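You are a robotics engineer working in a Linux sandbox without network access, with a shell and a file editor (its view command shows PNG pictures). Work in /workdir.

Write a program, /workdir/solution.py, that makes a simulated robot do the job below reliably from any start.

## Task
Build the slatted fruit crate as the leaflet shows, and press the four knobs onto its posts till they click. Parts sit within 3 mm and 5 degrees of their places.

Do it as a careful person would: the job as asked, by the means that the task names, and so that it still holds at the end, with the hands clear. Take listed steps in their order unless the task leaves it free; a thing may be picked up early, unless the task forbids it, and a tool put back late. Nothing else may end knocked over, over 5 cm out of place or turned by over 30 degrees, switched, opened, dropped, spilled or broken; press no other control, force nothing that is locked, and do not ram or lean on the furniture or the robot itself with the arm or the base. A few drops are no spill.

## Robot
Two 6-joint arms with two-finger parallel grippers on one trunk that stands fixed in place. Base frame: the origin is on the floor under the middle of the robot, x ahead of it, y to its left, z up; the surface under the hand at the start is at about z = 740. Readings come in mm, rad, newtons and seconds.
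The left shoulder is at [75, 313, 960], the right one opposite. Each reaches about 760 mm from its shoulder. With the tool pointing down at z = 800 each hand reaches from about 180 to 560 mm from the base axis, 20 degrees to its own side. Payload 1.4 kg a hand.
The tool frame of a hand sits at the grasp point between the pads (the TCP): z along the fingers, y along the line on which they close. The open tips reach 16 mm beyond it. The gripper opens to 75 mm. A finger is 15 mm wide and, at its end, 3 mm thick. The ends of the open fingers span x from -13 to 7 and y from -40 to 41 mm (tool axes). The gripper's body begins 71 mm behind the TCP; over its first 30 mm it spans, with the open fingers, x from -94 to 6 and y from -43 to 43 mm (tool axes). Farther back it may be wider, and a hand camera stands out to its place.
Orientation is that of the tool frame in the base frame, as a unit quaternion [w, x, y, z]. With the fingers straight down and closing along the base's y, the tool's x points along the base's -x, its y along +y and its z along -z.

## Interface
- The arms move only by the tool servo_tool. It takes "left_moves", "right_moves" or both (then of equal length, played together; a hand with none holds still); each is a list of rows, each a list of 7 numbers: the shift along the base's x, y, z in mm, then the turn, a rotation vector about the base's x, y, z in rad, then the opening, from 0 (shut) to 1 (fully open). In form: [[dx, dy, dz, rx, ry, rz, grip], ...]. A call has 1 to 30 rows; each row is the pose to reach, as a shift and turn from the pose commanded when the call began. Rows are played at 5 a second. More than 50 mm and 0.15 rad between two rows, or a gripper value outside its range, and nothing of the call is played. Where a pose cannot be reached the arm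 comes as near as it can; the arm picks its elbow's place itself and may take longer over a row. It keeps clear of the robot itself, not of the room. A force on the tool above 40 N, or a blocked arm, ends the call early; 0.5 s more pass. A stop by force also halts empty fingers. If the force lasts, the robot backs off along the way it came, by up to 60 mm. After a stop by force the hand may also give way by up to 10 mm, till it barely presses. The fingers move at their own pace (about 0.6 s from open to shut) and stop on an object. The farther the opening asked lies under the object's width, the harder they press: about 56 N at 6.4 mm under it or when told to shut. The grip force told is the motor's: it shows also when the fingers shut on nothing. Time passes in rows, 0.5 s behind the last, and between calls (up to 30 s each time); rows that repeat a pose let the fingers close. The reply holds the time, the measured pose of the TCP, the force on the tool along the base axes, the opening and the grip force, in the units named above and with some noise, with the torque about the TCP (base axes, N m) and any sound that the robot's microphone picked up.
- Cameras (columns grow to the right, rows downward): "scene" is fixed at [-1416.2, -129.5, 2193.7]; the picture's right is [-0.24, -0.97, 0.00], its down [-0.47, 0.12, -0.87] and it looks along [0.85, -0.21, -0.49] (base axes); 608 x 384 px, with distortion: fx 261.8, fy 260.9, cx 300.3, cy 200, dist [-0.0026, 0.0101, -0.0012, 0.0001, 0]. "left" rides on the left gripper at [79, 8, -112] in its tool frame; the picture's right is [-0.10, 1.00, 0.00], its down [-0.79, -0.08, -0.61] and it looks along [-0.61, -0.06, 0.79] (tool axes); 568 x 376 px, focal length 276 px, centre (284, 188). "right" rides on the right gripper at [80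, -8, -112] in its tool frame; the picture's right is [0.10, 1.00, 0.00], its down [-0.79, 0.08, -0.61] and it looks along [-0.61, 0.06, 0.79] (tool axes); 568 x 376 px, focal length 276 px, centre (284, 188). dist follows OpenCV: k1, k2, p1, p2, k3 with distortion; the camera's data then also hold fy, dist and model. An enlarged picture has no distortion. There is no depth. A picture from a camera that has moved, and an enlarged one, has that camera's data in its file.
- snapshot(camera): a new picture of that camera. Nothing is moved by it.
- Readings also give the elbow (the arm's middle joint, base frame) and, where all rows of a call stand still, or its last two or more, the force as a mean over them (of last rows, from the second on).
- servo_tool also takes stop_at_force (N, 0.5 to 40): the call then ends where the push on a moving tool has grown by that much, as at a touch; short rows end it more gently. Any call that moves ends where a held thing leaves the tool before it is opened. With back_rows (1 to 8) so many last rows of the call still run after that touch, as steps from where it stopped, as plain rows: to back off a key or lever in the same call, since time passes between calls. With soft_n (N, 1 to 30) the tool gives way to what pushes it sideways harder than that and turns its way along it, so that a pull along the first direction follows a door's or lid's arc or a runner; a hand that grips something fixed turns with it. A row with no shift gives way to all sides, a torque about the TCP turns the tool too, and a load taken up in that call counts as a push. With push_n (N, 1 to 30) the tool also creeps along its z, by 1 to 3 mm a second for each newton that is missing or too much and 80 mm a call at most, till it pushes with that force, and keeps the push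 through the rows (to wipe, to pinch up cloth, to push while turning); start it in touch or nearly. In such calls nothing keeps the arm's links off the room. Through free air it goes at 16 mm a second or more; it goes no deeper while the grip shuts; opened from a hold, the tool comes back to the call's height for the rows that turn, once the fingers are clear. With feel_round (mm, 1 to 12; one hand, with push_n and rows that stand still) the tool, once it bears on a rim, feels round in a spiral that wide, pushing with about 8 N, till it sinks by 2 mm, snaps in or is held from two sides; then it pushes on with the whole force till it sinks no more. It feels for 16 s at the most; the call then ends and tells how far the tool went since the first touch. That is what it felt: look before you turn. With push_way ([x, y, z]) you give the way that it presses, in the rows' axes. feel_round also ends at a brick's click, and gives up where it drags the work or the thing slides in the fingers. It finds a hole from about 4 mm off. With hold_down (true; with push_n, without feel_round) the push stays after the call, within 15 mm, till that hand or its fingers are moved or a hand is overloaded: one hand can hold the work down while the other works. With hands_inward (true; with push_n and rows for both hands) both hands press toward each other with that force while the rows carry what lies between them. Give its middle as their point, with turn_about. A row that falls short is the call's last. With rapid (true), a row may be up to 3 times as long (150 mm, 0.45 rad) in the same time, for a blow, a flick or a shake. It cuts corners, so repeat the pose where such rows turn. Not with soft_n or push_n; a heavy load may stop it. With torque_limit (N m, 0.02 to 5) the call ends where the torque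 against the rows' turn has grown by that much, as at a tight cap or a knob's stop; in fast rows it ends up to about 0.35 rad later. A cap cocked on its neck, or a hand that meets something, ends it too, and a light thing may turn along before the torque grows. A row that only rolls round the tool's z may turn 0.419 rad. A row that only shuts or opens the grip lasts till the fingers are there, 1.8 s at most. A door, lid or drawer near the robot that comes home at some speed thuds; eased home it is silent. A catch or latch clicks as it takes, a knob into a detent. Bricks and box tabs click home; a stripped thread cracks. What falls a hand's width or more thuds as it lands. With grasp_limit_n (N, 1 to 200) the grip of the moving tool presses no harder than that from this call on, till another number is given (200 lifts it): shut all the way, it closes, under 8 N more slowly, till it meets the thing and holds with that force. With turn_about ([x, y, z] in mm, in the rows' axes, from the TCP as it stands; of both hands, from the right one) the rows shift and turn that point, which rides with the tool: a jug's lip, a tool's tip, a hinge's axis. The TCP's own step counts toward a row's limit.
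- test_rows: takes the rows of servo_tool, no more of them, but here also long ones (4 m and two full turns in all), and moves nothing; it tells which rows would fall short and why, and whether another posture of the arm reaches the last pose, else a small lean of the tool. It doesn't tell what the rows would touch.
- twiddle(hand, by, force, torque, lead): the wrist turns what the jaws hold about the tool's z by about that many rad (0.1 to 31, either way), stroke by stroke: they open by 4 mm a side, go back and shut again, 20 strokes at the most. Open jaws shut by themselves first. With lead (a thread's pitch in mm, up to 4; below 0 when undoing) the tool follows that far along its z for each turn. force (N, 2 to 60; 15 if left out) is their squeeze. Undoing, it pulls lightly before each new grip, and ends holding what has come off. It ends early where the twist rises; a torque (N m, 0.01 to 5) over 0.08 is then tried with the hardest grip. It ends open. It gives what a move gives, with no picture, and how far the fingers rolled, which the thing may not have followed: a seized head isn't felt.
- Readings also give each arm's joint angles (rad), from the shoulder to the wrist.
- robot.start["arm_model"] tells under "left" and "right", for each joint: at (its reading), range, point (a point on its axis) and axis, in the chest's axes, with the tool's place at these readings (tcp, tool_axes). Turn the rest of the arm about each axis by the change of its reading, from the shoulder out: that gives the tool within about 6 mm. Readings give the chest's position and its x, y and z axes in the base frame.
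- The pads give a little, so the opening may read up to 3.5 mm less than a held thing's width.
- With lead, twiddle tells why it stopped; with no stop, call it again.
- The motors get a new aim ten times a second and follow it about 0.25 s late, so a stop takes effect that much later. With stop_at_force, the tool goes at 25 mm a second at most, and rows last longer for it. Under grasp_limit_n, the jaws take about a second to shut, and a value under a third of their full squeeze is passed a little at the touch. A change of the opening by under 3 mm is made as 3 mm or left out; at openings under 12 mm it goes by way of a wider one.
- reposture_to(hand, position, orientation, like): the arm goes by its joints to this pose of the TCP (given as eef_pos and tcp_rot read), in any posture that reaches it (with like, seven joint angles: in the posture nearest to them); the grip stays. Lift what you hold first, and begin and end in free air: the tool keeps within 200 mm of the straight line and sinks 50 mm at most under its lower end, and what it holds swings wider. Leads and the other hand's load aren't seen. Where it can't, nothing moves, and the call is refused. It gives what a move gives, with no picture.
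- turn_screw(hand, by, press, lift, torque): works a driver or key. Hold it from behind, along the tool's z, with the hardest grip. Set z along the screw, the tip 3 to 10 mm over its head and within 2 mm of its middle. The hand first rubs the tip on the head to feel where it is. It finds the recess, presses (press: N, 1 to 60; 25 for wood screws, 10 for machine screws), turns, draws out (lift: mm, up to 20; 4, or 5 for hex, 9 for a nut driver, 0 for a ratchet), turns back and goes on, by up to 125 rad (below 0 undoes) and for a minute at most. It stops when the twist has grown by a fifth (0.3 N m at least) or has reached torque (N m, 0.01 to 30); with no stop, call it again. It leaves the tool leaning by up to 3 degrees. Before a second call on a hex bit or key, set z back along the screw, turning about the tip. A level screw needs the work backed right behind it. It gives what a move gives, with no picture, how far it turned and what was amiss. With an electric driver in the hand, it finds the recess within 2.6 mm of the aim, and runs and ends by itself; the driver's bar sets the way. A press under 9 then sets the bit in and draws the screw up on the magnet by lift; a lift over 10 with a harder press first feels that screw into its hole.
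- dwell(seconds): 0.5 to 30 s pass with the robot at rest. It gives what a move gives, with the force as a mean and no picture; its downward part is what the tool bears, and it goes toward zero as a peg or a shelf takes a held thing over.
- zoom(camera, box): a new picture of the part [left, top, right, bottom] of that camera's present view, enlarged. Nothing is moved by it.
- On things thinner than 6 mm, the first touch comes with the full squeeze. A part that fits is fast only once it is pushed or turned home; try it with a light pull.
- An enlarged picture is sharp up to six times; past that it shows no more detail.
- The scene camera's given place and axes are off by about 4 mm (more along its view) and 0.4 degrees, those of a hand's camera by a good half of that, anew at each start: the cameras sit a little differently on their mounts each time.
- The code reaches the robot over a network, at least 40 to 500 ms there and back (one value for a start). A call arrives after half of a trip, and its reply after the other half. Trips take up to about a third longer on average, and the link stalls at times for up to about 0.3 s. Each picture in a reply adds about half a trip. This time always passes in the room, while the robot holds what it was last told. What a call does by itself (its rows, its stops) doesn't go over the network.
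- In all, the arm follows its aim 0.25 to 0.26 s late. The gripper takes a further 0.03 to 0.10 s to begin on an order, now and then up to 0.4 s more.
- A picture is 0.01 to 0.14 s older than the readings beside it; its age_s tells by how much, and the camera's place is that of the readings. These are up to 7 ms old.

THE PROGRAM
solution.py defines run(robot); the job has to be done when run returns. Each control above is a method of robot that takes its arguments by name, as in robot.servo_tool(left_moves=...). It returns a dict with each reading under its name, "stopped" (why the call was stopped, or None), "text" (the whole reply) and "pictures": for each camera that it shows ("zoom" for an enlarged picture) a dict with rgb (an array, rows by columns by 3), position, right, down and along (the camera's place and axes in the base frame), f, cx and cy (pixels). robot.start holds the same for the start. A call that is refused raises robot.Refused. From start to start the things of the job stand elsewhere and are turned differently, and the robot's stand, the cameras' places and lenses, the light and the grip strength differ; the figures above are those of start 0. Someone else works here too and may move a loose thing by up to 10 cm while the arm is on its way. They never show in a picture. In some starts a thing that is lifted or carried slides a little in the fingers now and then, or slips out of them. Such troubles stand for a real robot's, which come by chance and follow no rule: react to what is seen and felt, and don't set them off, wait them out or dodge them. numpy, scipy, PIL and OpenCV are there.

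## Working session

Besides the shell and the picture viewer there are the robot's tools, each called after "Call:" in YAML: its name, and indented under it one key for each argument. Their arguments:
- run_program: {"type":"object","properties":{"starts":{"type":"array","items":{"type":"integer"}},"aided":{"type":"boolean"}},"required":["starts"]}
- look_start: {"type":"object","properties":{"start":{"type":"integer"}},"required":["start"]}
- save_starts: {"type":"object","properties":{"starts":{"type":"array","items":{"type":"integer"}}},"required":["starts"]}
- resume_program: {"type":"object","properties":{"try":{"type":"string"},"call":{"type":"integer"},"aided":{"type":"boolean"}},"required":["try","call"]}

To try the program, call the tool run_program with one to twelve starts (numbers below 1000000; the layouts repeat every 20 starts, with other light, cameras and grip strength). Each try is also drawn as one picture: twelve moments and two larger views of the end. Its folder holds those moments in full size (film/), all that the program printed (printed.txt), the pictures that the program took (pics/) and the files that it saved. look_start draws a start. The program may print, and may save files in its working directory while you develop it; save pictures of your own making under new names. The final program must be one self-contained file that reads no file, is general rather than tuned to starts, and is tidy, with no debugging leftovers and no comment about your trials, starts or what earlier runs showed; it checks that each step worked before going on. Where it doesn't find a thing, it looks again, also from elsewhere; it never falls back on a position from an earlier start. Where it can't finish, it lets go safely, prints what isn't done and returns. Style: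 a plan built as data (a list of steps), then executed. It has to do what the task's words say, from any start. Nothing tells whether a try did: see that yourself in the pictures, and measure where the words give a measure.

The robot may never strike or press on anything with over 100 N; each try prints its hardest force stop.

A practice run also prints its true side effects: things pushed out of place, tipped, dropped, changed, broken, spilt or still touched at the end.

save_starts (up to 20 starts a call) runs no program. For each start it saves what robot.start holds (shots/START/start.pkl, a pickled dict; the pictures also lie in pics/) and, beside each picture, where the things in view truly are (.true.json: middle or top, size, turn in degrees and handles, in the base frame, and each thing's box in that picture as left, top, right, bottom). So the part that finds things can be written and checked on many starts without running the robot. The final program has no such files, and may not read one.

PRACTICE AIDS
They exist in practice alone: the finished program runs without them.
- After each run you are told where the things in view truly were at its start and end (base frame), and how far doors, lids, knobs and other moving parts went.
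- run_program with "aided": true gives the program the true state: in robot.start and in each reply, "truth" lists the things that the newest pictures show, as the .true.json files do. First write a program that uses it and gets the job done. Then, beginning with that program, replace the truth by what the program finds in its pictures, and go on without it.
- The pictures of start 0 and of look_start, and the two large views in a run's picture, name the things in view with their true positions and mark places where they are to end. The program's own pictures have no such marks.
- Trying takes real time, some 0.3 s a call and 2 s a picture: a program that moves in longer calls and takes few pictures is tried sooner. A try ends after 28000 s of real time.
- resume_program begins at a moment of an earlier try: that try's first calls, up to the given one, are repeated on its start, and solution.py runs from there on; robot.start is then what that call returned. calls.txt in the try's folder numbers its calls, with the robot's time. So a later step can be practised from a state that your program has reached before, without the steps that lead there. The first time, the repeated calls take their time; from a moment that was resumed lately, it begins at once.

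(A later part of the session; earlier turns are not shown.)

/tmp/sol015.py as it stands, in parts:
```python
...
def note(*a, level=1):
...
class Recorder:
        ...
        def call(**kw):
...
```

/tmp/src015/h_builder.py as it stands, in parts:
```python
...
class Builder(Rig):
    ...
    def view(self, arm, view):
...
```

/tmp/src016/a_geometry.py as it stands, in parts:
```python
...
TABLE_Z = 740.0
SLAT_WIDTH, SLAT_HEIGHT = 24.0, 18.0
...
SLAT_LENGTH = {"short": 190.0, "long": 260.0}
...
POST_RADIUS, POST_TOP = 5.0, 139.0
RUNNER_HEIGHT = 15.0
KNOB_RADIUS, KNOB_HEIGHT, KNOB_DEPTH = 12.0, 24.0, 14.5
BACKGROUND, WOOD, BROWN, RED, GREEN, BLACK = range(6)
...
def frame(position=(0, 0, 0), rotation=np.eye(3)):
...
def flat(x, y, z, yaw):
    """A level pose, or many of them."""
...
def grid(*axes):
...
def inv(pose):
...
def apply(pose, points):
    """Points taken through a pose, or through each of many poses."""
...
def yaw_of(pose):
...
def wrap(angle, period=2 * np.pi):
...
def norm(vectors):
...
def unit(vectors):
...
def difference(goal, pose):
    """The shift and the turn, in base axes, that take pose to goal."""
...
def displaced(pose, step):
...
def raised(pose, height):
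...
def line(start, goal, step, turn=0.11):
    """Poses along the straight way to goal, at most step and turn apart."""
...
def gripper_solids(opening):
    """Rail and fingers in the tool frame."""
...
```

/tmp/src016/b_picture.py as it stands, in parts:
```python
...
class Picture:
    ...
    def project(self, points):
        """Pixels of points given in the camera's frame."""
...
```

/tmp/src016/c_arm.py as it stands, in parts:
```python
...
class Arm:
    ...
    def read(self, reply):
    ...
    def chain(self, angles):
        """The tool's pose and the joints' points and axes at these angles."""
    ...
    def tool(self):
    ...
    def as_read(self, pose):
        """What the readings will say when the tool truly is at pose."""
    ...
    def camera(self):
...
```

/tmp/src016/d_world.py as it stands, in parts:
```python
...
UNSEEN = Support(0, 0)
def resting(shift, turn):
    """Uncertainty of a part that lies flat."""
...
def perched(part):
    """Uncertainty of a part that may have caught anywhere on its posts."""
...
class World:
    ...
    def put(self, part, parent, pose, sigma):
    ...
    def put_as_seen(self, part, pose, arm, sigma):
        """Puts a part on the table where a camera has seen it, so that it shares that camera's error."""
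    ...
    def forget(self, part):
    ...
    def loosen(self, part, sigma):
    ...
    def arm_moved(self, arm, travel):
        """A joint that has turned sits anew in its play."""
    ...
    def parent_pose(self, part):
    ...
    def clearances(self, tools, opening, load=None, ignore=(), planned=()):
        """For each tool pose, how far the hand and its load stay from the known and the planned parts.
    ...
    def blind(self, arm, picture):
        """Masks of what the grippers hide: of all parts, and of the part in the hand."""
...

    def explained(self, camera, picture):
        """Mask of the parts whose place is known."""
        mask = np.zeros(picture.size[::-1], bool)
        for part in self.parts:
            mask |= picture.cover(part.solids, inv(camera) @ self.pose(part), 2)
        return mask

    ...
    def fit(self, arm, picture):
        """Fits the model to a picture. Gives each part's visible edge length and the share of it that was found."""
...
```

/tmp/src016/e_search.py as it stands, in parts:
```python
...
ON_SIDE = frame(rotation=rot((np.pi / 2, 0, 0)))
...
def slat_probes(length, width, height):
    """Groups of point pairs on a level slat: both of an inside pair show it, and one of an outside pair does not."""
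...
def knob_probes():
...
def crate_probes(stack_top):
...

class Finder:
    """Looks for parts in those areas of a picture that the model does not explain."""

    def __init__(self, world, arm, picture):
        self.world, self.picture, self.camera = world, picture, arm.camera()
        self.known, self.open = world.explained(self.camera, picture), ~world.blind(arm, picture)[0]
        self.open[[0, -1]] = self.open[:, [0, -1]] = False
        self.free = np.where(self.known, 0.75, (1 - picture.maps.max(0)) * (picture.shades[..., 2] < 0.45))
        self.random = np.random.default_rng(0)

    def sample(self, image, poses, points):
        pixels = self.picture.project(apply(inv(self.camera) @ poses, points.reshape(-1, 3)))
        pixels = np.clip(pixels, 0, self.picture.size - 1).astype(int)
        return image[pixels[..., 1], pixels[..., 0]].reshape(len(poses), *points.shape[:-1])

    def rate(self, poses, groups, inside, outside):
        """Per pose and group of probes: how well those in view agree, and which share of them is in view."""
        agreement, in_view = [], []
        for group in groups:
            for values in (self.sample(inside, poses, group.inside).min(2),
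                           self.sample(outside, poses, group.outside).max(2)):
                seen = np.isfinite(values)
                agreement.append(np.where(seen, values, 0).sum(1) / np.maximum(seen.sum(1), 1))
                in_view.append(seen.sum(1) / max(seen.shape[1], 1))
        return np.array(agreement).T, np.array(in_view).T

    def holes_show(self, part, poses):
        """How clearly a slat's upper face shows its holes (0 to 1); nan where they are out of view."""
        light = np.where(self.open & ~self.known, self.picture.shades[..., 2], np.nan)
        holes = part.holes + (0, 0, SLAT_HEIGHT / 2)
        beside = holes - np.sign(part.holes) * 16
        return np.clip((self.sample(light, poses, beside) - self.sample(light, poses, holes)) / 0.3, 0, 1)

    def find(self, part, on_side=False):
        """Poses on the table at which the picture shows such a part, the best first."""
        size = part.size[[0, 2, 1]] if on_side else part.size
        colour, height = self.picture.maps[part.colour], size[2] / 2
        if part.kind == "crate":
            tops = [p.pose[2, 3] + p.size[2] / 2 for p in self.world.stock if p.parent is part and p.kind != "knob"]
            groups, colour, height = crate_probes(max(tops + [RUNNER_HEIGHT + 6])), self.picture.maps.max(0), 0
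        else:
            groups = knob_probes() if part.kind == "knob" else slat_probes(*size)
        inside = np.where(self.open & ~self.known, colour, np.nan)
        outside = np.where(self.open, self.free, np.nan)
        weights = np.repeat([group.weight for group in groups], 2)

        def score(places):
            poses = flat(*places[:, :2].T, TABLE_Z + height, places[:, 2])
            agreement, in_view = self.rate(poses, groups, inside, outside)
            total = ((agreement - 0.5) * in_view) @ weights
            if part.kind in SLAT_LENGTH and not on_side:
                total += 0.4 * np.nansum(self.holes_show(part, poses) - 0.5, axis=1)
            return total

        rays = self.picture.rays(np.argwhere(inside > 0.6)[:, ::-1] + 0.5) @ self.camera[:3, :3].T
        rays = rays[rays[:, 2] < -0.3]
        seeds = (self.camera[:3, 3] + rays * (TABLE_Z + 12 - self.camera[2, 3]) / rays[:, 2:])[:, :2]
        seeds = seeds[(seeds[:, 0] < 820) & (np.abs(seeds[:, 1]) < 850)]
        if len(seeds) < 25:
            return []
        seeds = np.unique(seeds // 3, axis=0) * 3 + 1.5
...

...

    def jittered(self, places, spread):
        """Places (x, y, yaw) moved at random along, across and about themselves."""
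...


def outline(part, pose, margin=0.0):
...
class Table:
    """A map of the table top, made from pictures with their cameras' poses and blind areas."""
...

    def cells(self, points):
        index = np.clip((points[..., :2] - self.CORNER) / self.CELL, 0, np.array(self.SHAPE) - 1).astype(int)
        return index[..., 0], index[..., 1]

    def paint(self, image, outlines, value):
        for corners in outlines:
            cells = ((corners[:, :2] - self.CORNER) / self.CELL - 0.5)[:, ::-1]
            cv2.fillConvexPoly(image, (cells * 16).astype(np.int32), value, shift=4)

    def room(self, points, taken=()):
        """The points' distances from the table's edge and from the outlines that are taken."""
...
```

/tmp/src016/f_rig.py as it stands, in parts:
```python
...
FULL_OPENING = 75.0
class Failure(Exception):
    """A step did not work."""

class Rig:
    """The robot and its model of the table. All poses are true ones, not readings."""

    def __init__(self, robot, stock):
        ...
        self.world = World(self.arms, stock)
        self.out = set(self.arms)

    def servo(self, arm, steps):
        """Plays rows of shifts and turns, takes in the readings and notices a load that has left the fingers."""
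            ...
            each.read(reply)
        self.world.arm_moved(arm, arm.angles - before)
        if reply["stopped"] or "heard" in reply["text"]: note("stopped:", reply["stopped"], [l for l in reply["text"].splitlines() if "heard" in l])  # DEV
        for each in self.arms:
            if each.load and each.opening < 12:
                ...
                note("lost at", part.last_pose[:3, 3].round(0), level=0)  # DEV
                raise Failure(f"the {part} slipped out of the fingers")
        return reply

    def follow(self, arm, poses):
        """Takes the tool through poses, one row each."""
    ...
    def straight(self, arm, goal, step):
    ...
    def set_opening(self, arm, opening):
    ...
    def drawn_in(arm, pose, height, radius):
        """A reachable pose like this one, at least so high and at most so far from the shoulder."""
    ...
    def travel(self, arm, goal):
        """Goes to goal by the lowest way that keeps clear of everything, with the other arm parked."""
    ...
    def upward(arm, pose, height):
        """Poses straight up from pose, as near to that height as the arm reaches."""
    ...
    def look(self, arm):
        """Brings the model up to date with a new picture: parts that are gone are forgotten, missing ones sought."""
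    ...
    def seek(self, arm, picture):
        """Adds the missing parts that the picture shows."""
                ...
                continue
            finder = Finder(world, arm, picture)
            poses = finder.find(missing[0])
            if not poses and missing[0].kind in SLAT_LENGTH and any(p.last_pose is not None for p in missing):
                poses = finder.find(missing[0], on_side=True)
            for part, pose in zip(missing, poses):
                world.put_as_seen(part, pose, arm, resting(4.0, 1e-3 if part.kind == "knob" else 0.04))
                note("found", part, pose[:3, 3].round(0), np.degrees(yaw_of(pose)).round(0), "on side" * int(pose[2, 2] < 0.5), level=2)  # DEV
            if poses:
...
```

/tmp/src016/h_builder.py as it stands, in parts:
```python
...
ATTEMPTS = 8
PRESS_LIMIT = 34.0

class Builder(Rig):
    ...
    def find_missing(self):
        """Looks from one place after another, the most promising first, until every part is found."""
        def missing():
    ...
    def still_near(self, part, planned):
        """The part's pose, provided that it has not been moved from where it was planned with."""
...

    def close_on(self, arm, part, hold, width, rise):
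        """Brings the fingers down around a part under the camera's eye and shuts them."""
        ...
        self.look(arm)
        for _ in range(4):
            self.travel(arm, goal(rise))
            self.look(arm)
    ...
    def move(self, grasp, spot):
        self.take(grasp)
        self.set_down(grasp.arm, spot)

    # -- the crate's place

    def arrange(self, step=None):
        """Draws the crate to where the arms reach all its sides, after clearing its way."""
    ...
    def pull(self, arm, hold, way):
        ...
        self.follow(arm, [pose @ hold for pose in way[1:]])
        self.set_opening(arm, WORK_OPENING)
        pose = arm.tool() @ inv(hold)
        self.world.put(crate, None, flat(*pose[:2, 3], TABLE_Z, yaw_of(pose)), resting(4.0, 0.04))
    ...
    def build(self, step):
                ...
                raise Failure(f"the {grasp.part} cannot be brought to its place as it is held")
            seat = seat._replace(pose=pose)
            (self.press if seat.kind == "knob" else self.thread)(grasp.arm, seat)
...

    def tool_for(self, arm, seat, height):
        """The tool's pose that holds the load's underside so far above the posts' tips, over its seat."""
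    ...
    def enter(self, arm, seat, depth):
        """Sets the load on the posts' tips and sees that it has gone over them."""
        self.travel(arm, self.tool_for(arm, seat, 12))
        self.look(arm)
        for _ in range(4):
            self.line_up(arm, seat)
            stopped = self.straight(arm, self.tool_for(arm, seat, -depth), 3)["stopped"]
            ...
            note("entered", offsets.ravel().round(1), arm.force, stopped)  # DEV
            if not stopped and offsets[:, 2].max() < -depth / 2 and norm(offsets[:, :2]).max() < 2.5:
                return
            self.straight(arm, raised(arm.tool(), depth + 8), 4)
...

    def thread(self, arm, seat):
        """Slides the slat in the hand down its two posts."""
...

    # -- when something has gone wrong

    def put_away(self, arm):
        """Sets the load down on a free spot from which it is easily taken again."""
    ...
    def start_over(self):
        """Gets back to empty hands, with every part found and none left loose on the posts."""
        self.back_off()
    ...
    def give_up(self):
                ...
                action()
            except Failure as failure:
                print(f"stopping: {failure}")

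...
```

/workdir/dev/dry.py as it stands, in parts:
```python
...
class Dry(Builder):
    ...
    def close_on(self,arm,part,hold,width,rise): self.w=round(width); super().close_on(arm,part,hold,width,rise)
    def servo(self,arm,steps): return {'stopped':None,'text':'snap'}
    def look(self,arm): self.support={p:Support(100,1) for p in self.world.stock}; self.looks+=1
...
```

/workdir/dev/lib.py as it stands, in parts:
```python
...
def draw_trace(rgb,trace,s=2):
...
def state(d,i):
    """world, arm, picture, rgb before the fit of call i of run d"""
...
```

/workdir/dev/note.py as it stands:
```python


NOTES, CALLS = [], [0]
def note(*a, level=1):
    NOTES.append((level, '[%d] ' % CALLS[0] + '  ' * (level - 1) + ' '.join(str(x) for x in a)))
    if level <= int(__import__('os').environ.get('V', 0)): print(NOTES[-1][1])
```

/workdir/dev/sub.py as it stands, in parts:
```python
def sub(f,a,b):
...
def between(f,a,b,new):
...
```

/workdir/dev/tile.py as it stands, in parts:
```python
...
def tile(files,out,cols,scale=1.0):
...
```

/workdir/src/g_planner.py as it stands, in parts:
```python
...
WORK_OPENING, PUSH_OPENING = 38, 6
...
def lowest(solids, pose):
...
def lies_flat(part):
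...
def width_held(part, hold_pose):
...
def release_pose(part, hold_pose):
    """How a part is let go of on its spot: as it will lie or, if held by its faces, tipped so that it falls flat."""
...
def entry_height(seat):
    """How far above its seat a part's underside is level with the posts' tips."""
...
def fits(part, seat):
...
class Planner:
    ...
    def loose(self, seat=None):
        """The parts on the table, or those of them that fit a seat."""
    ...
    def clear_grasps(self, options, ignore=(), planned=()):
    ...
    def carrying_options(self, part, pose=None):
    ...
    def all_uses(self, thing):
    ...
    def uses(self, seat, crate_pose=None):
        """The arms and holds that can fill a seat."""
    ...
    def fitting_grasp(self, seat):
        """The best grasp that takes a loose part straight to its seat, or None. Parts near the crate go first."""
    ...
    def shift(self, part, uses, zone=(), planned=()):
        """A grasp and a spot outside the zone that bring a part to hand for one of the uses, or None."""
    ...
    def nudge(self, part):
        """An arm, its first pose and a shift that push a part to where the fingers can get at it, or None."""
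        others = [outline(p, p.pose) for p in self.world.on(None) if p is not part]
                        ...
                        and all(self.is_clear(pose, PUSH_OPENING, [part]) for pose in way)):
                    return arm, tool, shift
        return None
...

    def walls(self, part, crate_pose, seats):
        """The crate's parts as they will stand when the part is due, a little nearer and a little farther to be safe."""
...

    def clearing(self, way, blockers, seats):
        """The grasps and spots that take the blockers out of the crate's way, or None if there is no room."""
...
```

```bash
cd /workdir && export OMP_NUM_THREADS=1 OPENBLAS_NUM_THREADS=1 && python3 - <<'E'
exec(open('dev/sub.py').read())
G,H,F,E='g_planner.py','h_builder.py','f_rig.py','e_search.py'
between(G,'    def walls(self','    def clearing(','''    def walls(self, part, crate_pose, seats, turn=-1):
        """The crate's parts as they will stand at that turn for a part like this, set to and fro to be safe."""
        due = [i for i, seat in enumerate(seats) if fits(part, seat)]
        built = [p.seat for p in self.world.stock if p.seat] + seats[:due[min(turn, len(due) - 1)]]
        pieces = [(self.crate, np.eye(4))] + [(next(p for p in self.world.stock if fits(p, s)), s.pose) for s in built]
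        return [(piece, frame((x, 0, 0)) @ crate_pose @ pose) for piece, pose in pieces for x in (-8, 25)]

    def screened(self, part, crate_pose, seats):
        """Whether the crate, standing there, will keep the hands from a part when its turn comes."""
        def distance(thing):
            return norm((thing.pose - crate_pose)[:2, 3])

        if distance(part) > 350:
            return False
        turn = sum(distance(other) < distance(part) + 30 for other in self.loose(part))
        easy = self.carrying_options(part)[:20]
        return not any(self.clear_grasps(easy, self.world.stock, self.walls(part, crate_pose, seats, turn)))

''')
# ---- rig
sub(F,'''class Rig:''','''class Slip(Failure):
    """The load has left the fingers."""


class Rig:''')
sub(F,'''        self.out = set(self.arms)
''','''        self.out = set(self.arms)  # the arms that are not parked
        self.support, self.clicked = {}, False
''')
sub(F,'''        self.world.arm_moved(arm, arm.angles - before)
''','''        self.world.arm_moved(arm, arm.angles - before)
        self.clicked |= any(sound in reply["text"] for sound in ("snap", "click"))
''')
sub(F,'raise Failure(f"the {part} slipped','raise Slip(f"the {part} slipped')
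sub(F,'''                world.put_as_seen(part, pose, arm, resting(4.0, 1e-3 if part.kind == "knob" else 0.04))
''','''                sigma = resting(4.0, 1e-3 if part.kind == "knob" else 0.04)
                if pose[2, 3] > TABLE_Z + 13:
                    sigma[2:5] = 5.0, 0.08, 0.08
                world.put_as_seen(part, pose, arm, sigma)
''')
# ---- builder
between(H,'    def close_on(','    # -- the crate\'s place','''    def come_down(self, arm, part, hold, opening, rise):
        """Brings the fingers down to a pose relative to a part, under the camera's eye."""
        planned = self.world.pose(part)

        def goal(height):
            return raised(self.still_near(part, planned) @ hold, height)

        self.planner.failed.append((arm, goal(0)))
        arm.grip = opening / FULL_OPENING
        self.travel(arm, self.drawn_in(arm, goal(rise + 45), 0, np.inf))
        self.look(arm)
        for _ in range(4):
            self.travel(arm, goal(rise))
            self.look(arm)
            miss = difference(goal(rise), arm.tool())
            if norm(miss[:3]) < 3 and norm(miss[3:]) < 0.03:
                break
        if self.world.clearances(line(arm.tool(), goal(0), 8), opening).min() < 1:
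            raise Failure(f"something lies too near the {part}")
        if self.straight(arm, goal(0), 7)["stopped"]:
            raise Failure(f"the fingers met something at the {part}")
        self.look(arm)
        miss = difference(goal(0), arm.tool())
        note("at", part, miss[:3].round(1), np.degrees(miss[3:]).round(1), level=2)  # DEV
        if norm(miss[:3]) > 2.5:
            self.straight(arm, goal(0), 5)
        if norm((goal(0) - arm.tool())[:3, 3]) > 7:
            raise Failure(f"the arm does not get to the {part}")

    def close_on(self, arm, part, hold, width, rise):
        self.come_down(arm, part, hold, width + 14, rise)
        self.set_opening(arm, 0)
        if not width - 4 <= arm.opening <= width + 2:
            self.set_opening(arm, width + 14)
            self.world.forget(part)
            raise Failure(f"the fingers did not get the {part}")
        self.planner.failed.pop()

    def take(self, grasp):
        arm, part, pose, hold = grasp
        note("take", arm.hand, part, pose[:3, 3].round(0), "hold", hold.pose[:3, 3].round(0), round(np.arcsin(hold.pose[0, 2]), 2))  # DEV
        part.pose = inv(self.world.parent_pose(part)) @ pose
        self.close_on(arm, part, hold.taking, width_held(part, hold.pose), part.size[2] + 6)
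        lift = 32 if part.parent is None else max(10, POST_TOP + 20 - part.pose[2, 3])
        offset = difference(inv(arm.tool()) @ self.world.pose(part), inv(hold.taking)) * (1, 0, 1, 0, 1, 0)
        self.world.put(part, arm, displaced(inv(hold.pose), offset), np.array([1.0, 0.3, 1.0, 0.008, 0.015, 0.008]))
        arm.load = part
        self.straight(arm, raised(arm.tool(), lift), 10)
        self.look(arm)

    def let_go(self, arm, width):
        arm.load = None
        self.set_opening(arm, width + 12)

    def rise(self, arm, height):
        self.follow(arm, self.upward(arm, arm.tool(), height))

    def set_down(self, arm, spot):
        part = arm.load
        note("set down", part, spot[:3, 3].round(0), np.degrees(yaw_of(spot)).round(0))  # DEV
        width, release = width_held(part, inv(part.pose)), spot @ release_pose(part, inv(part.pose))
        self.travel(arm, raised(release, 32) @ inv(part.pose))
        self.look(arm)
        way = [raised(release, height) @ inv(part.pose) for height in (4, 12, 22)]
        if self.world.clearances(way, width + 12, (part, part.pose)).min() < 1:
            raise Failure(f"the place for the {part} is no longer free")
        self.straight(arm, raised(release, 0.5) @ inv(part.pose), 7)
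        pose = self.world.pose(part)
        self.let_go(arm, width)
        self.world.put(part, None, flat(*pose[:2, 3], spot[2, 3], yaw_of(pose)),
                       resting(2.0, 1e-3 if part.kind == "knob" else 0.015))
        if width < part.size[1]:
            self.world.forget(part)
            self.straight(arm, arm.tool() @ frame((0, 0, -35)), 7)
        self.rise(arm, TABLE_Z + 75)
        self.look(arm)
        self.find_missing()

    def move(self, grasp, spot):
        self.take(grasp)
        self.set_down(grasp.arm, spot)

    def push(self, arm, part, tool, shift):
        """Slides a part along the table with the fingertips."""
        note("push", arm.hand, part, part.pose[:3, 3].round(0), shift[:2, 3].round(0))  # DEV
        self.come_down(arm, part, inv(part.pose) @ tool, PUSH_OPENING, KNOB_HEIGHT + 6)
        ahead = unit(shift[:3, 3])
        self.straight(arm, frame(8 * ahead) @ shift @ arm.tool(), 6)
        self.straight(arm, frame(-6 * ahead) @ arm.tool(), 6)
        self.world.put(part, None, shift @ self.world.pose(part), resting(5.0, 1e-3 if part.kind == "knob" else 0.05))
        self.rise(arm, TABLE_Z + 110)
        self.look(arm)

''')
sub(H,'''        self.set_opening(arm, WORK_OPENING)
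        pose = arm.tool() @ inv(hold)''','''        self.let_go(arm, SLAT_WIDTH)
        pose = arm.tool() @ inv(hold)''')
between(H,'            seat = seat._replace(pose=pose)','    def tool_for(','''            self.fit_on(grasp.arm, seat._replace(pose=pose))

    def bring_to_hand(self, seat):
        """Makes a part that cannot go straight to its seat ready for that, and gives the grasp for it."""
        planner = self.planner
        for _ in range(5):
            parts = planner.loose(seat)
            shifts = itertools.chain((planner.shift(part, planner.uses(seat)) for part in parts),
                                     map(planner.unblocking, parts))
            if shift := next(filter(None, shifts), None):
                self.move(*shift)
            elif nudge := next(filter(None, map(planner.nudge, parts)), None):
                self.push(*nudge)
            else:
                self.arrange()
            self.find_missing()
            if grasp := planner.fitting_grasp(seat):
                return grasp
        raise Failure("no part for this step can be brought within reach")

    def fit_on(self, arm, seat):
        """Puts the load onto its posts and sees that it is home."""
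        part, self.clicked = arm.load, False
        self.travel(arm, self.tool_for(arm, seat, 12))
        self.look(arm)
        hold = inv(part.pose)
        try:
            if part.kind == "knob":
                self.enter(arm, seat, 9)
                self.press(arm, self.tool_for(arm, seat, -KNOB_DEPTH), KNOB_PUSH)
            else:
                self.enter(arm, seat, 12)
                self.slide_down(arm, seat, 12)
            part.seat = seat if self.clicked or part.kind != "knob" else None
        except Slip as slip:
            print(slip)
        self.let_go(arm, part.size[1])
        self.world.put(part, self.crate, seat.pose, np.array([0.7, 0.7, 3.0, 0.02, 0.02, 0.005]))
        self.rise(arm, TABLE_Z + POST_TOP + 45)
        self.look(arm)
        if not self.seems_seated(arm, part, seat):
            self.push_home(arm, part, seat, hold)
        part.seat, miss = seat, difference(part.pose, seat.pose) * (1, 1, 0, 0, 0, 1)
        self.world.put(part, self.crate, displaced(seat.pose, miss), resting(0.5, 0.004))

''')
sub(H,'''        self.travel(arm, self.tool_for(arm, seat, 12))
        self.look(arm)
        for _ in range(4):
            self.line_up''','''        for _ in range(4):
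            self.line_up''')
sub(H,'''            if not stopped and offsets[:, 2].max() < -depth / 2 and norm(offsets[:, :2]).max() < 2.5:
''','''            if self.clicked or (not stopped and offsets[:, 2].max() < -depth / 2 and norm(offsets[:, :2]).max() < 2.5):
''')
between(H,'    def thread(','    # -- when something has gone wrong','''    def slide_down(self, arm, seat, depth):
        """Takes the slat in the hand down its two posts, from that depth to as low as the gripper has room."""
        heights = np.arange(-depth, 2 - entry_height(seat), -2.0)
        clear = self.world.clearances([self.tool_for(arm, seat, h) for h in heights], WORK_OPENING - 2) > 2.5
        last = heights[max(0, np.cumprod(clear).sum() - 1)]
        for height in np.linspace(-depth, last, 2 + int(-last // 60))[1:]:
            if self.straight(arm, self.tool_for(arm, seat, height), 6)["stopped"]:
                break
            self.world.loosen(self.crate, resting(1.0, 0.005))
        note("release", round(entry_height(seat) + last), "above the seat", arm.force, level=2)  # DEV

    def press(self, arm, goal, limit):
        """Presses down over goal until a click or that push, keeping the soft arm from straying sideways."""
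        goal, start, force, sent = arm.as_read(goal), arm.read_pose, arm.force[2], np.zeros(6)
        for _ in range(30):
            if self.clicked or arm.force[2] - force > limit:
                break
            step = difference(goal, arm.read_pose) * (0.8, 0.8, 0, 0.6, 0.6, 0.6) - (0, 0, 2.5, 0, 0, 0)
            if self.servo(arm, [step / 2, step])["stopped"]:
                return
            sent += step
            note("press", difference(arm.read_pose, goal)[:3].round(1), arm.force, level=2)  # DEV
        note("pressed", self.clicked, arm.force, (sent - difference(arm.read_pose, start))[:3].round(1))  # DEV
        self.servo(arm, np.linspace(0, 1, 7)[1:, None] * (difference(arm.read_pose, start) - sent))

    def seems_seated(self, arm, part, seat):
        """Whether a part that has been let go of is home. Looks again from higher up when in doubt."""
        for height in (0, 25, 25):
            if height:
                self.travel(arm, self.drawn_in(arm, raised(arm.tool(), height), 0, np.inf))
                self.look(arm)
            if part not in self.world.parts:
                raise Failure(f"the {part} has not stayed on the crate")
            miss, support = difference(part.pose, seat.pose), self.support.get(part, UNSEEN)
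            seen = support.share > 0.55 and support.length > 40
            note("seated", part, miss[:3].round(1), np.degrees(miss[3:]).round(1), np.round(support, 2))  # DEV
            if self.clicked or (part.seat and seen and norm(miss[:3]) < 4.5 and norm(miss[3:]) < 0.05):
                return True
        if part.seat is None and not (seen and norm(miss[:2]) < 4.5):
            if not seen:
                self.world.forget(part)
            raise Failure(f"the {part} has missed its posts")
        return False

    def push_home(self, arm, part, seat, hold):
        """Presses on a part with the shut fingertips: a knob must click, a slat must stop them at its height."""
        def goal(height):
            return self.still_near(self.crate, self.crate_planned) @ raised(seat.pose, height) @ hold

        hold = raised(hold, part.size[2] / 2 - lowest(gripper_solids(0), hold))
        self.set_opening(arm, 0)
        self.travel(arm, goal(20 + max(0, part.pose[2, 3] - seat.pose[2, 3])))
        self.look(arm)
        if not self.straight(arm, goal(7), 4)["stopped"]:
            self.press(arm, goal(0), KNOB_PUSH if part.kind == "knob" else SLAT_PUSH)
        self.look(arm)
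        height = arm.tool()[2, 3] - goal(0)[2, 3]
        note("pushed home", part, round(height, 1), self.clicked, level=0)  # DEV
        self.rise(arm, TABLE_Z + POST_TOP + 45)
        if part.pose is None:
            self.world.put(part, self.crate, seat.pose, perched(part))
        if not (self.clicked if part.kind == "knob" else abs(height) < 4.5):
            part.seat = None
            self.world.loosen(part, perched(part))
            self.look(arm)
            raise Failure(f"the {part} has not gone all the way down")

''')
sub(H,'PRESS_LIMIT = 34.0','KNOB_PUSH, SLAT_PUSH = 34.0, 20.0  # newtons at the most')
sub(H,'''        """Gets back to empty hands, with every part found and none left loose on the posts."""''','''        """Gets back to empty hands, with every part found and each loose one flat on the table if possible."""''')
sub(H,'''                self.take(grasp)
                self.put_away(grasp.arm)
''','''                self.take(grasp)
                self.put_away(grasp.arm)
            for part in sorted(self.planner.loose(), key=lambda p: -p.pose[2, 3]):
                if not lies_flat(part) and (shift := self.planner.shift(part, self.planner.all_uses(part))):
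                    self.move(*shift)
''')
sub(H,'''            except Failure as failure:
                print(f"{step.name}''','''            except (Failure, np.linalg.LinAlgError) as failure:
                print(f"{step.name}''')
sub(G,'''        """An arm, its first pose and a shift that push a part to where the fingers can get at it, or None."""''','''        """The arm, part, first tool pose and shift of a push to where the fingers can get at it, or None."""''')
sub(G,"return arm, tool, shift","return arm, part, tool, shift")
E
python3 dev/build.py && V=0 python3 dev/dry2.py 015_start203 015_start204 015_start206 015_start200
```

```text
2089 lines dev
[194] pushed home knob 7.0 False
four knobs: the knob has not gone all the way down
015_start204 FAILED moves 2 pulls 1 crate [436.  20.] 77.0 looks 125 calls 195 8s
[199] pushed home knob 7.0 False
four knobs: the knob has not gone all the way down
015_start203 FAILED moves 3 pulls 1 crate [ 436. -160.] -10.0 looks 131 calls 200 10s
[196] pushed home knob 7.0 False
four knobs: the knob has not gone all the way down
015_start200 FAILED moves 3 pulls 1 crate [388.  80.] 71.0 looks 131 calls 197 11s
```

```bash
cd /workdir && export OMP_NUM_THREADS=1 OPENBLAS_NUM_THREADS=1 && sed -i "s/def servo(self,arm,steps): return/def servo(self,arm,steps): self.clicked=True; return/" dev/dry.py && python3 - <<'E'
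exec(open('dev/sub.py').read())
E,D='e_search.py','d_world.py'
sub(D,'''    def explained(self, camera, picture):
        """Mask of the parts whose place is known."""
        mask = np.zeros(picture.size[::-1], bool)
        for part in self.parts:
''','''    def explained(self, camera, picture, parts=None):
        """Mask of the parts whose place is known, or of some of them."""
        mask = np.zeros(picture.size[::-1], bool)
        for part in self.parts if parts is None else parts:
''')
between(E,'class Finder:','    def jittered(','''class Finder:
    """Looks for a part in those areas of a picture that the model does not explain."""

    def __init__(self, world, arm, picture, part):
        self.world, self.picture, self.camera, self.part = world, picture, arm.camera(), part
        self.random = np.random.default_rng(0)
        visible = ~world.blind(arm, picture)[0]
        visible[[0, -1]] = visible[:, [0, -1]] = False
        known = world.explained(self.camera, picture)
        free = np.where(known, 0.75, (1 - picture.maps.max(0)) * (picture.shades[..., 2] < 0.45))
        colour = picture.maps.max(0) if part.kind == "crate" else picture.maps[part.colour]
        self.ground = np.zeros(Table.SHAPE, np.float32)
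        if part.last_pose is not None and part.kind != "crate":
            self.ground = self.relief()
            alike = [p for p in world.parts if max(p.colour, BROWN) == max(part.colour, BROWN)]
            known &= world.explained(self.camera, picture, alike) | (cv2.dilate(colour, np.ones((11, 11))) < 0.6)
        self.inside = np.where(visible & ~known, colour, np.nan)
        self.outside = np.where(visible, free, np.nan)
        self.light = np.where(visible & ~known, picture.shades[..., 2], np.nan)

    def relief(self):
        """A map of the known parts' heights, on which a fallen part may have come to rest."""
        world, ground = self.world, np.zeros(Table.SHAPE, np.float32)
        tops = [(RUNNER_HEIGHT + 6 if p.kind == "crate" else world.pose(p)[2, 3] + p.size[2] / 2 - TABLE_Z, p)
                for p in world.parts if p.parent not in world.arms]
        for top, part in sorted(tops, key=lambda pair: pair[0]):
            Table.paint(ground, [outline(part, world.pose(part), -2)], top)
        return ground

    def settled(self, places, size):
        """The poses in which a part of this size rests at these places (x, y, yaw)."""
        level = flat(*places[:, :2].T, TABLE_Z, places[:, 2])
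        if not self.ground.any():
            return raised(level, size[2] / 2 * (self.part.kind != "crate"))
        arms = np.linspace(0.01, 0.5, 12) * (size[0] - size[1] + 1)
        pairs, rows, pitch = grid(arms, arms), np.arange(len(places)), np.zeros(len(places))
        for _ in range(2):
            reach = np.cos(pitch)[:, None, None] * arms[:, None] * level[:, None, :3, 0]
            back, front = (self.ground[Table.cells(level[:, None, :3, 3] + way * reach)] for way in (-1, 1))
            back, front = np.repeat(back, 12, axis=1), np.tile(front, 12)
            middle = (back * pairs[:, 1] + front * pairs[:, 0]) / pairs.sum(1)
            best = middle.argmax(1)
            pitch = np.arcsin(np.clip((front - back)[rows, best] / pairs[best].sum(1), -0.8, 0.8)) * (size[0] > size[1])
        level[:, 2, 3] += middle[rows, best] + size[2] / 2 / np.cos(pitch)
        return level @ ON_SIDE @ flat(0, 0, 0, pitch) @ inv(ON_SIDE)

    def sample(self, image, poses, points):
        pixels = self.picture.project(apply(inv(self.camera) @ poses, points.reshape(-1, 3)))
        pixels = np.clip(pixels, 0, self.picture.size - 1).astype(int)
        return image[pixels[..., 1], pixels[..., 0]].reshape(len(poses), *points.shape[:-1])

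    def rate(self, poses, groups):
        """Per pose and group of probes: how well those in view agree, and which share of them is in view."""
        agreement, in_view = [], []
        for group in groups:
            for values in (self.sample(self.inside, poses, group.inside).min(2),
                           self.sample(self.outside, poses, group.outside).max(2)):
                seen = np.isfinite(values)
                agreement.append(np.where(seen, values, 0).sum(1) / np.maximum(seen.sum(1), 1))
                in_view.append(seen.sum(1) / max(seen.shape[1], 1))
        return np.array(agreement).T, np.array(in_view).T

    def holes_show(self, poses):
        """How clearly a slat's upper face shows its holes (0 to 1); nan where they are out of view."""
        holes = self.part.holes + (0, 0, SLAT_HEIGHT / 2)
        beside = holes - np.sign(self.part.holes) * 16
        return np.clip((self.sample(self.light, poses, beside) - self.sample(self.light, poses, holes)) / 0.3, 0, 1)

    def seeds(self):
        """Places (x, y) over the table that the unexplained pixels of the part's colour may show."""
        rays = self.picture.rays(np.argwhere(self.inside > 0.6)[:, ::-1] + 0.5) @ self.camera[:3, :3].T
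        rays = rays[rays[:, 2] < -0.3]
        heights = TABLE_Z + 12 + self.ground.max() * np.maximum(0, self.random.uniform(-2, 1, (len(rays), 1)))
        seeds = (self.camera[:3, 3] + rays * (heights - self.camera[2, 3]) / rays[:, 2:])[:, :2]
        return seeds[(seeds[:, 0] < 820) & (np.abs(seeds[:, 1]) < 850)]

    def find(self, on_side=False):
        """Poses at which the picture shows such a part, the best first."""
        part, seeds = self.part, self.seeds()
        if len(seeds) < 25:
            return []
        size = part.size[[0, 2, 1]] if on_side else part.size
        if part.kind == "crate":
            tops = [p.pose[2, 3] + p.size[2] / 2 for p in self.world.stock if p.parent is part and p.kind != "knob"]
            groups = crate_probes(max(tops + [RUNNER_HEIGHT + 6]))
        else:
            groups = knob_probes() if part.kind == "knob" else slat_probes(*size)
        weights = np.repeat([group.weight for group in groups], 2)

        def score(places):
            poses = self.settled(places, size)
            agreement, in_view = self.rate(poses, groups)
            total = ((agreement - 0.5) * in_view) @ weights
            if part.kind in SLAT_LENGTH and not on_side:
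                total += 0.4 * np.nansum(self.holes_show(poses) - 0.5, axis=1)
            return total

        seeds = np.unique(seeds // 3, axis=0) * 3 + 1.5
        count = min(6000, 10 * len(seeds))
        places = np.c_[seeds[self.random.integers(len(seeds), size=count)], self.random.uniform(0, np.pi, count)]
        places = self.jittered(places, (0.22 * size[0], 0.15 * size[1], 0))
        places = places[np.argsort(-score(places))[:150]]
        for scale in np.geomspace(1, 0.12, 12):
            trials = self.jittered(np.repeat(places, 8, axis=0), scale * np.array([size[0] / 9, 7, 0.12]))
            trials[::8] = places
            places = trials[8 * np.arange(len(places)) + score(trials).reshape(-1, 8).argmax(1)]
        places = places[np.argsort(-score(places))]
        if part.last_pose is not None:
            places[:, 2] = yaw_of(part.last_pose) + wrap(places[:, 2] - yaw_of(part.last_pose), np.pi)

        poses, found = self.settled(places, size), []
        for pose in poses[self.convincing(poses, groups, on_side)]:
            if all((np.abs(apply(inv(other), pose[:3, 3])[:2]) > 0.8 * size[:2]).any() for other in found):
                found.append(pose)
        return [pose @ ON_SIDE if on_side else pose for pose in found]

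    def convincing(self, poses, groups, on_side):
        """For each pose, whether enough of the part is in view there to be sure of it."""
        part = self.part
        agreement, in_view = self.rate(poses, groups)
        good = ((agreement > 0.7) | (in_view < 0.3)).all(1) & (agreement[:, 0] > 0.8)
        good &= in_view[:, :2].min(1) > (0.8 if part.kind == "knob" else 0.5)
        if part.kind in SLAT_LENGTH:
            rivals = any(p.pose is None and p.colour == part.colour and p.kind != part.kind for p in self.world.stock)
            ends, holes = (in_view[:, 2:].reshape(-1, 2, 2) > 0.3).all(2).sum(1), self.holes_show(poses)
            good &= (ends > rivals) & np.isfinite(holes).any(1)
            good &= ~(holes > 0.5).any(1) if on_side else ~(holes < 0.5).any(1)
        return good

''')
sub(E,'''    def cells(self, points):
        index = np.clip((points[..., :2] - self.CORNER) / self.CELL, 0, np.array(self.SHAPE) - 1).astype(int)
        return index[..., 0], index[..., 1]

    def paint(self, image, outlines, value):
        for corners in outlines:
            cells = ((corners[:, :2] - self.CORNER) / self.CELL - 0.5)[:, ::-1]
''','''    @classmethod
    def cells(cls, points):
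        index = np.clip((points[..., :2] - cls.CORNER) / cls.CELL, 0, np.array(cls.SHAPE) - 1).astype(int)
        return index[..., 0], index[..., 1]

    @classmethod
    def paint(cls, image, outlines, value):
        for corners in outlines:
            cells = ((corners[:, :2] - cls.CORNER) / cls.CELL - 0.5)[:, ::-1]
''')
sub('f_rig.py','''            finder = Finder(world, arm, picture)
            poses = finder.find(missing[0])
            if not poses and missing[0].kind in SLAT_LENGTH and any(p.last_pose is not None for p in missing):
                poses = finder.find(missing[0], on_side=True)
''','''            missing.sort(key=lambda part: part.last_pose is None)
            finder = Finder(world, arm, picture, missing[0])
            poses = finder.find()
            if not poses and missing[0].kind in SLAT_LENGTH and missing[0].last_pose is not None:
                poses = finder.find(on_side=True)
''')
E
cat dev/show.py; V=0 python3 dev/dry2.py 015_start203 015_start204 015_start206 015_start200
```

```text
"""usage: show.py run call... ; refits these pictures with the present src and draws them"""
exec(open('/workdir/dev/lib.py').read()); exec(open('/workdir/dev/note.py').read()); import os
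ims=[]
for i in map(int,sys.argv[2:]):
    W,arm,pic,rgb=state(sys.argv[1],i); c=arm.camera(); W.trace=None; t=time.time(); sup=W.fit(arm,pic)
    print(i,difference(arm.camera(),c)[:3],fmt(sup),'%.2fs'%(time.time()-t))
    im=draw_trace(rgb,W.trace,float(os.environ.get('S',1.2))); cv2.putText(im,str(i),(5,25),0,0.8,(255,255,255),2); ims.append(im)
tile(ims,'/workdir/dev/t.png',2 if len(ims)<7 else 3)
015_start204 OK moves 2 pulls 1 crate [436.  20.] 77.0 looks 144 calls 227 9s
015_start203 OK moves 4 pulls 1 crate [ 436. -160.] -10.0 looks 156 calls 238 11s
015_start200 OK moves 3 pulls 1 crate [388.  80.] 71.0 looks 150 calls 229 12s
```

```bash
cd /workdir && export OMP_NUM_THREADS=1 OPENBLAS_NUM_THREADS=1 && cat > dev/seek.py <<'E'
"""usage: seek.py run call... ; fits and seeks in these pictures with the present src and draws them"""
exec(open('/workdir/dev/lib.py').read()); exec(open('/workdir/dev/note.py').read()); import os
def one(i):
    W,arm,pic,rgb=state(sys.argv[1],i); r=Rig.__new__(Rig); r.world=W; r.arms=W.arms; W.trace=None; t=time.time(); CALLS[0]=i
    before=set(W.parts); sup=W.fit(arm,pic); sup.update(r.seek(arm,pic))
    new=[p for p in W.parts if p not in before]
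    print(i,'missing',[p for p in W.stock if p.pose is None],'new',[(p,p.pose[:3,3].round(0),np.degrees(yaw_of(p.pose)).round(0),'zz %.2f'%p.pose[2,2],'%.2f'%sup.get(p,UNSEEN).share) for p in new],'%.1fs'%(time.time()-t))
    im=draw_trace(rgb,W.trace,float(os.environ.get('S',1.0))); cv2.putText(im,str(i),(5,25),0,0.8,(255,255,255),2); return im
from multiprocessing import Pool
ims=Pool(2).map(one,list(map(int,sys.argv[2:])),1)
tile(ims,'/workdir/dev/t.png',2 if len(ims)<7 else 3)
E
grep "dropped" runs/016_start202/notes.txt runs/016_start212/notes.txt | cut -c1-120; python3 - <<'E'
import pickle
for r in ('016_start202','016_start212'): print(sorted(pickle.load(open(f'/workdir/runs/{r}/states.pkl','rb'))))
E
```

```text
runs/016_start202/notes.txt:[56] dropped knob [318. -13. 845.] []
runs/016_start202/notes.txt:[72] dropped knob [371.  67. 820.] []
runs/016_start202/notes.txt:[89] dropped knob [365. 159. 870.] []
runs/016_start202/notes.txt:[104] dropped knob [508. 330. 825.] []
runs/016_start202/notes.txt:[120] dropped short plain slat [413. -38. 850.] []
runs/016_start202/notes.txt:[136] dropped short plain slat [456.  84. 855.] []
runs/016_start202/notes.txt:[154] dropped long green slat [ 366. -616.  905.] ['heard: thud']
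runs/016_start202/notes.txt:[169] dropped long red slat [ 418. -554.  850.] []
runs/016_start212/notes.txt:[58] dropped knob [342.  80. 805.] []
runs/016_start212/notes.txt:[75] dropped knob [349. 402. 808.] []
runs/016_start212/notes.txt:[90] dropped knob [381. 222. 837.] []
runs/016_start212/notes.txt:[105] dropped knob [410. 424. 857.] ['heard: thud']
runs/016_start212/notes.txt:[120] dropped short plain slat [499. 350. 833.] []
runs/016_start212/notes.txt:[135] dropped short plain slat [495. 288. 879.] []
runs/016_start212/notes.txt:[151] dropped long green slat [ 468. -275.  883.] ['heard: thud']
runs/016_start212/notes.txt:[166] dropped long red slat [ 490. -220.  822.] []
[20, 22, 24, 26, 28, 30, 33, 35, 37, 39, 41, 43, 45, 47, 49, 51, 54, 58, 60, 62, 64, 66, 70, 74, 76, 78, 80, 82, 84, 87, 91, 93, 95, 97, 99, 102, 106, 108, 111, 113, 115, 118, 122, 124, 127, 129, 131, 134, 138, 140, 143, 145, 147, 149, 152, 156, 158, 160, 162, 164, 167, 171, 173]
[20, 22, 24, 26, 28, 30, 33, 35, 37, 39, 41, 43, 45, 47, 49, 51, 53, 56, 60, 62, 66, 68, 70, 73, 77, 79, 81, 83, 85, 88, 92, 94, 96, 98, 100, 103, 107, 109, 111, 113, 115, 118, 122, 124, 126, 128, 130, 133, 137, 139, 142, 144, 146, 149, 153, 155, 157, 159, 161, 164, 168, 170]
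```

```bash
cd /workdir && export OMP_NUM_THREADS=1 OPENBLAS_NUM_THREADS=1 && python3 dev/seek.py 016_start202 58 91 122 124 138 156 158 171 173 | cut -c1-420 && cp dev/t.png dev/t2.png && python3 dev/seek.py 016_start212 107 122 124 137 139 153 155 168 170 | cut -c1-420
```

```text
58 missing [] new [(knob, array([319.,  -8., 752.]), np.float64(-11.0), 'zz 1.00', '1.00')] 0.9s
122 missing [knob] new [(short plain slat, array([449., -47., 749.]), np.float64(-4.0), 'zz 1.00', '0.97'), (knob, array([373.,  69., 752.]), np.float64(-128.0), 'zz 1.00', '1.00'), (knob, array([319.,  -7., 752.]), np.float64(-38.0), 'zz 1.00', '1.00'), (knob, array([366., 160., 752.]), np.float64(-119.0), 'zz 1.00', '1.00')] 1.4s
138 missing [knob, knob] new [(short plain slat, array([500.,  64., 749.]), np.float64(-25.0), 'zz 1.00', '0.93'), (short plain slat, array([449., -47., 749.]), np.float64(-4.0), 'zz 1.00', '0.99'), (knob, array([372.,  68., 752.]), np.float64(-54.0), 'zz 1.00', '1.00'), (knob, array([319.,  -8., 752.]), np.float64(-125.0), 'zz 1.00', '1.00')] 1.4s
171 missing [short plain slat, short plain slat, knob, knob, knob, knob] new [(long green slat, array([ 438., -626.,  749.]), np.float64(-4.0), 'zz 1.00', '0.97'), (long red slat, array([ 487., -531.,  752.]), np.float64(0.0), 'zz 0.00', '1.00')] 1.5s
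91 missing [] new [(knob, array([319.,  -8., 752.]), np.float64(-111.0), 'zz 1.00', '1.00'), (knob, array([372.,  68., 752.]), np.float64(-100.0), 'zz 1.00', '1.00'), (knob, array([365., 159., 752.]), np.float64(28.0), 'zz 1.00', '1.00')] 0.9s
124 missing [knob, knob, knob] new [(short plain slat, array([448., -47., 749.]), np.float64(-4.0), 'zz 1.00', '1.00'), (knob, array([319.,  -6., 752.]), np.float64(-118.0), 'zz 1.00', '0.98')] 1.4s
156 missing [short plain slat, short plain slat, knob, knob, knob, knob] new [(long green slat, array([ 439., -626.,  749.]), np.float64(-4.0), 'zz 1.00', '1.00')] 0.7s
158 missing [long green slat, short plain slat, short plain slat, knob, knob, knob, knob] new [] 1.0s
173 missing [short plain slat, short plain slat, knob, knob, knob, knob] new [(long green slat, array([ 442., -627.,  749.]), np.float64(-4.0), 'zz 1.00', '0.92'), (long red slat, array([ 491., -532.,  752.]), np.float64(0.0), 'zz 0.00', '0.94')] 1.5s
107 missing [knob, knob, knob] new [(knob, array([409., 425., 752.]), np.float64(14.0), 'zz 1.00', '1.00')] 0.8s
124 missing [knob, knob, knob, knob] new [(short plain slat, array([530., 346., 749.]), np.float64(-11.0), 'zz 1.00', '1.00')] 0.8s
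139 missing [knob, knob, knob, knob] new [(short plain slat, array([530., 346., 749.]), np.float64(-11.0), 'zz 1.00', '0.97'), (short plain slat, array([581., 286., 749.]), np.float64(-10.0), 'zz 1.00', '1.00')] 1.0s
155 missing [long green slat, short plain slat, short plain slat, knob, knob, knob, knob] new [] 0.7s
168 missing [long green slat, short plain slat, short plain slat, knob, knob, knob, knob] new [(long red slat, array([ 559., -222.,  749.]), np.float64(-0.0), 'zz 1.00', '1.00')] 2.7s
122 missing [short plain slat, knob, knob, knob, knob] new [] 1.7s
137 missing [knob, knob, knob, knob] new [(short plain slat, array([529., 289., 749.]), np.float64(-10.0), 'zz 1.00', '1.00'), (short plain slat, array([530., 345., 749.]), np.float64(-11.0), 'zz 1.00', '0.98')] 1.0s
153 missing [short plain slat, short plain slat, knob, knob, knob, knob] new [(long green slat, array([ 535., -292.,  749.]), np.float64(-3.0), 'zz 1.00', '1.00')] 1.5s
170 missing [short plain slat, short plain slat, short plain slat, short plain slat, knob, knob, knob, knob] new [(long green slat, array([ 535., -292.,  749.]), np.float64(-3.0), 'zz 1.00', '1.00'), (long red slat, array([ 559., -222.,  749.]), np.float64(-0.0), 'zz 1.00', '1.00')] 2.5s
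```

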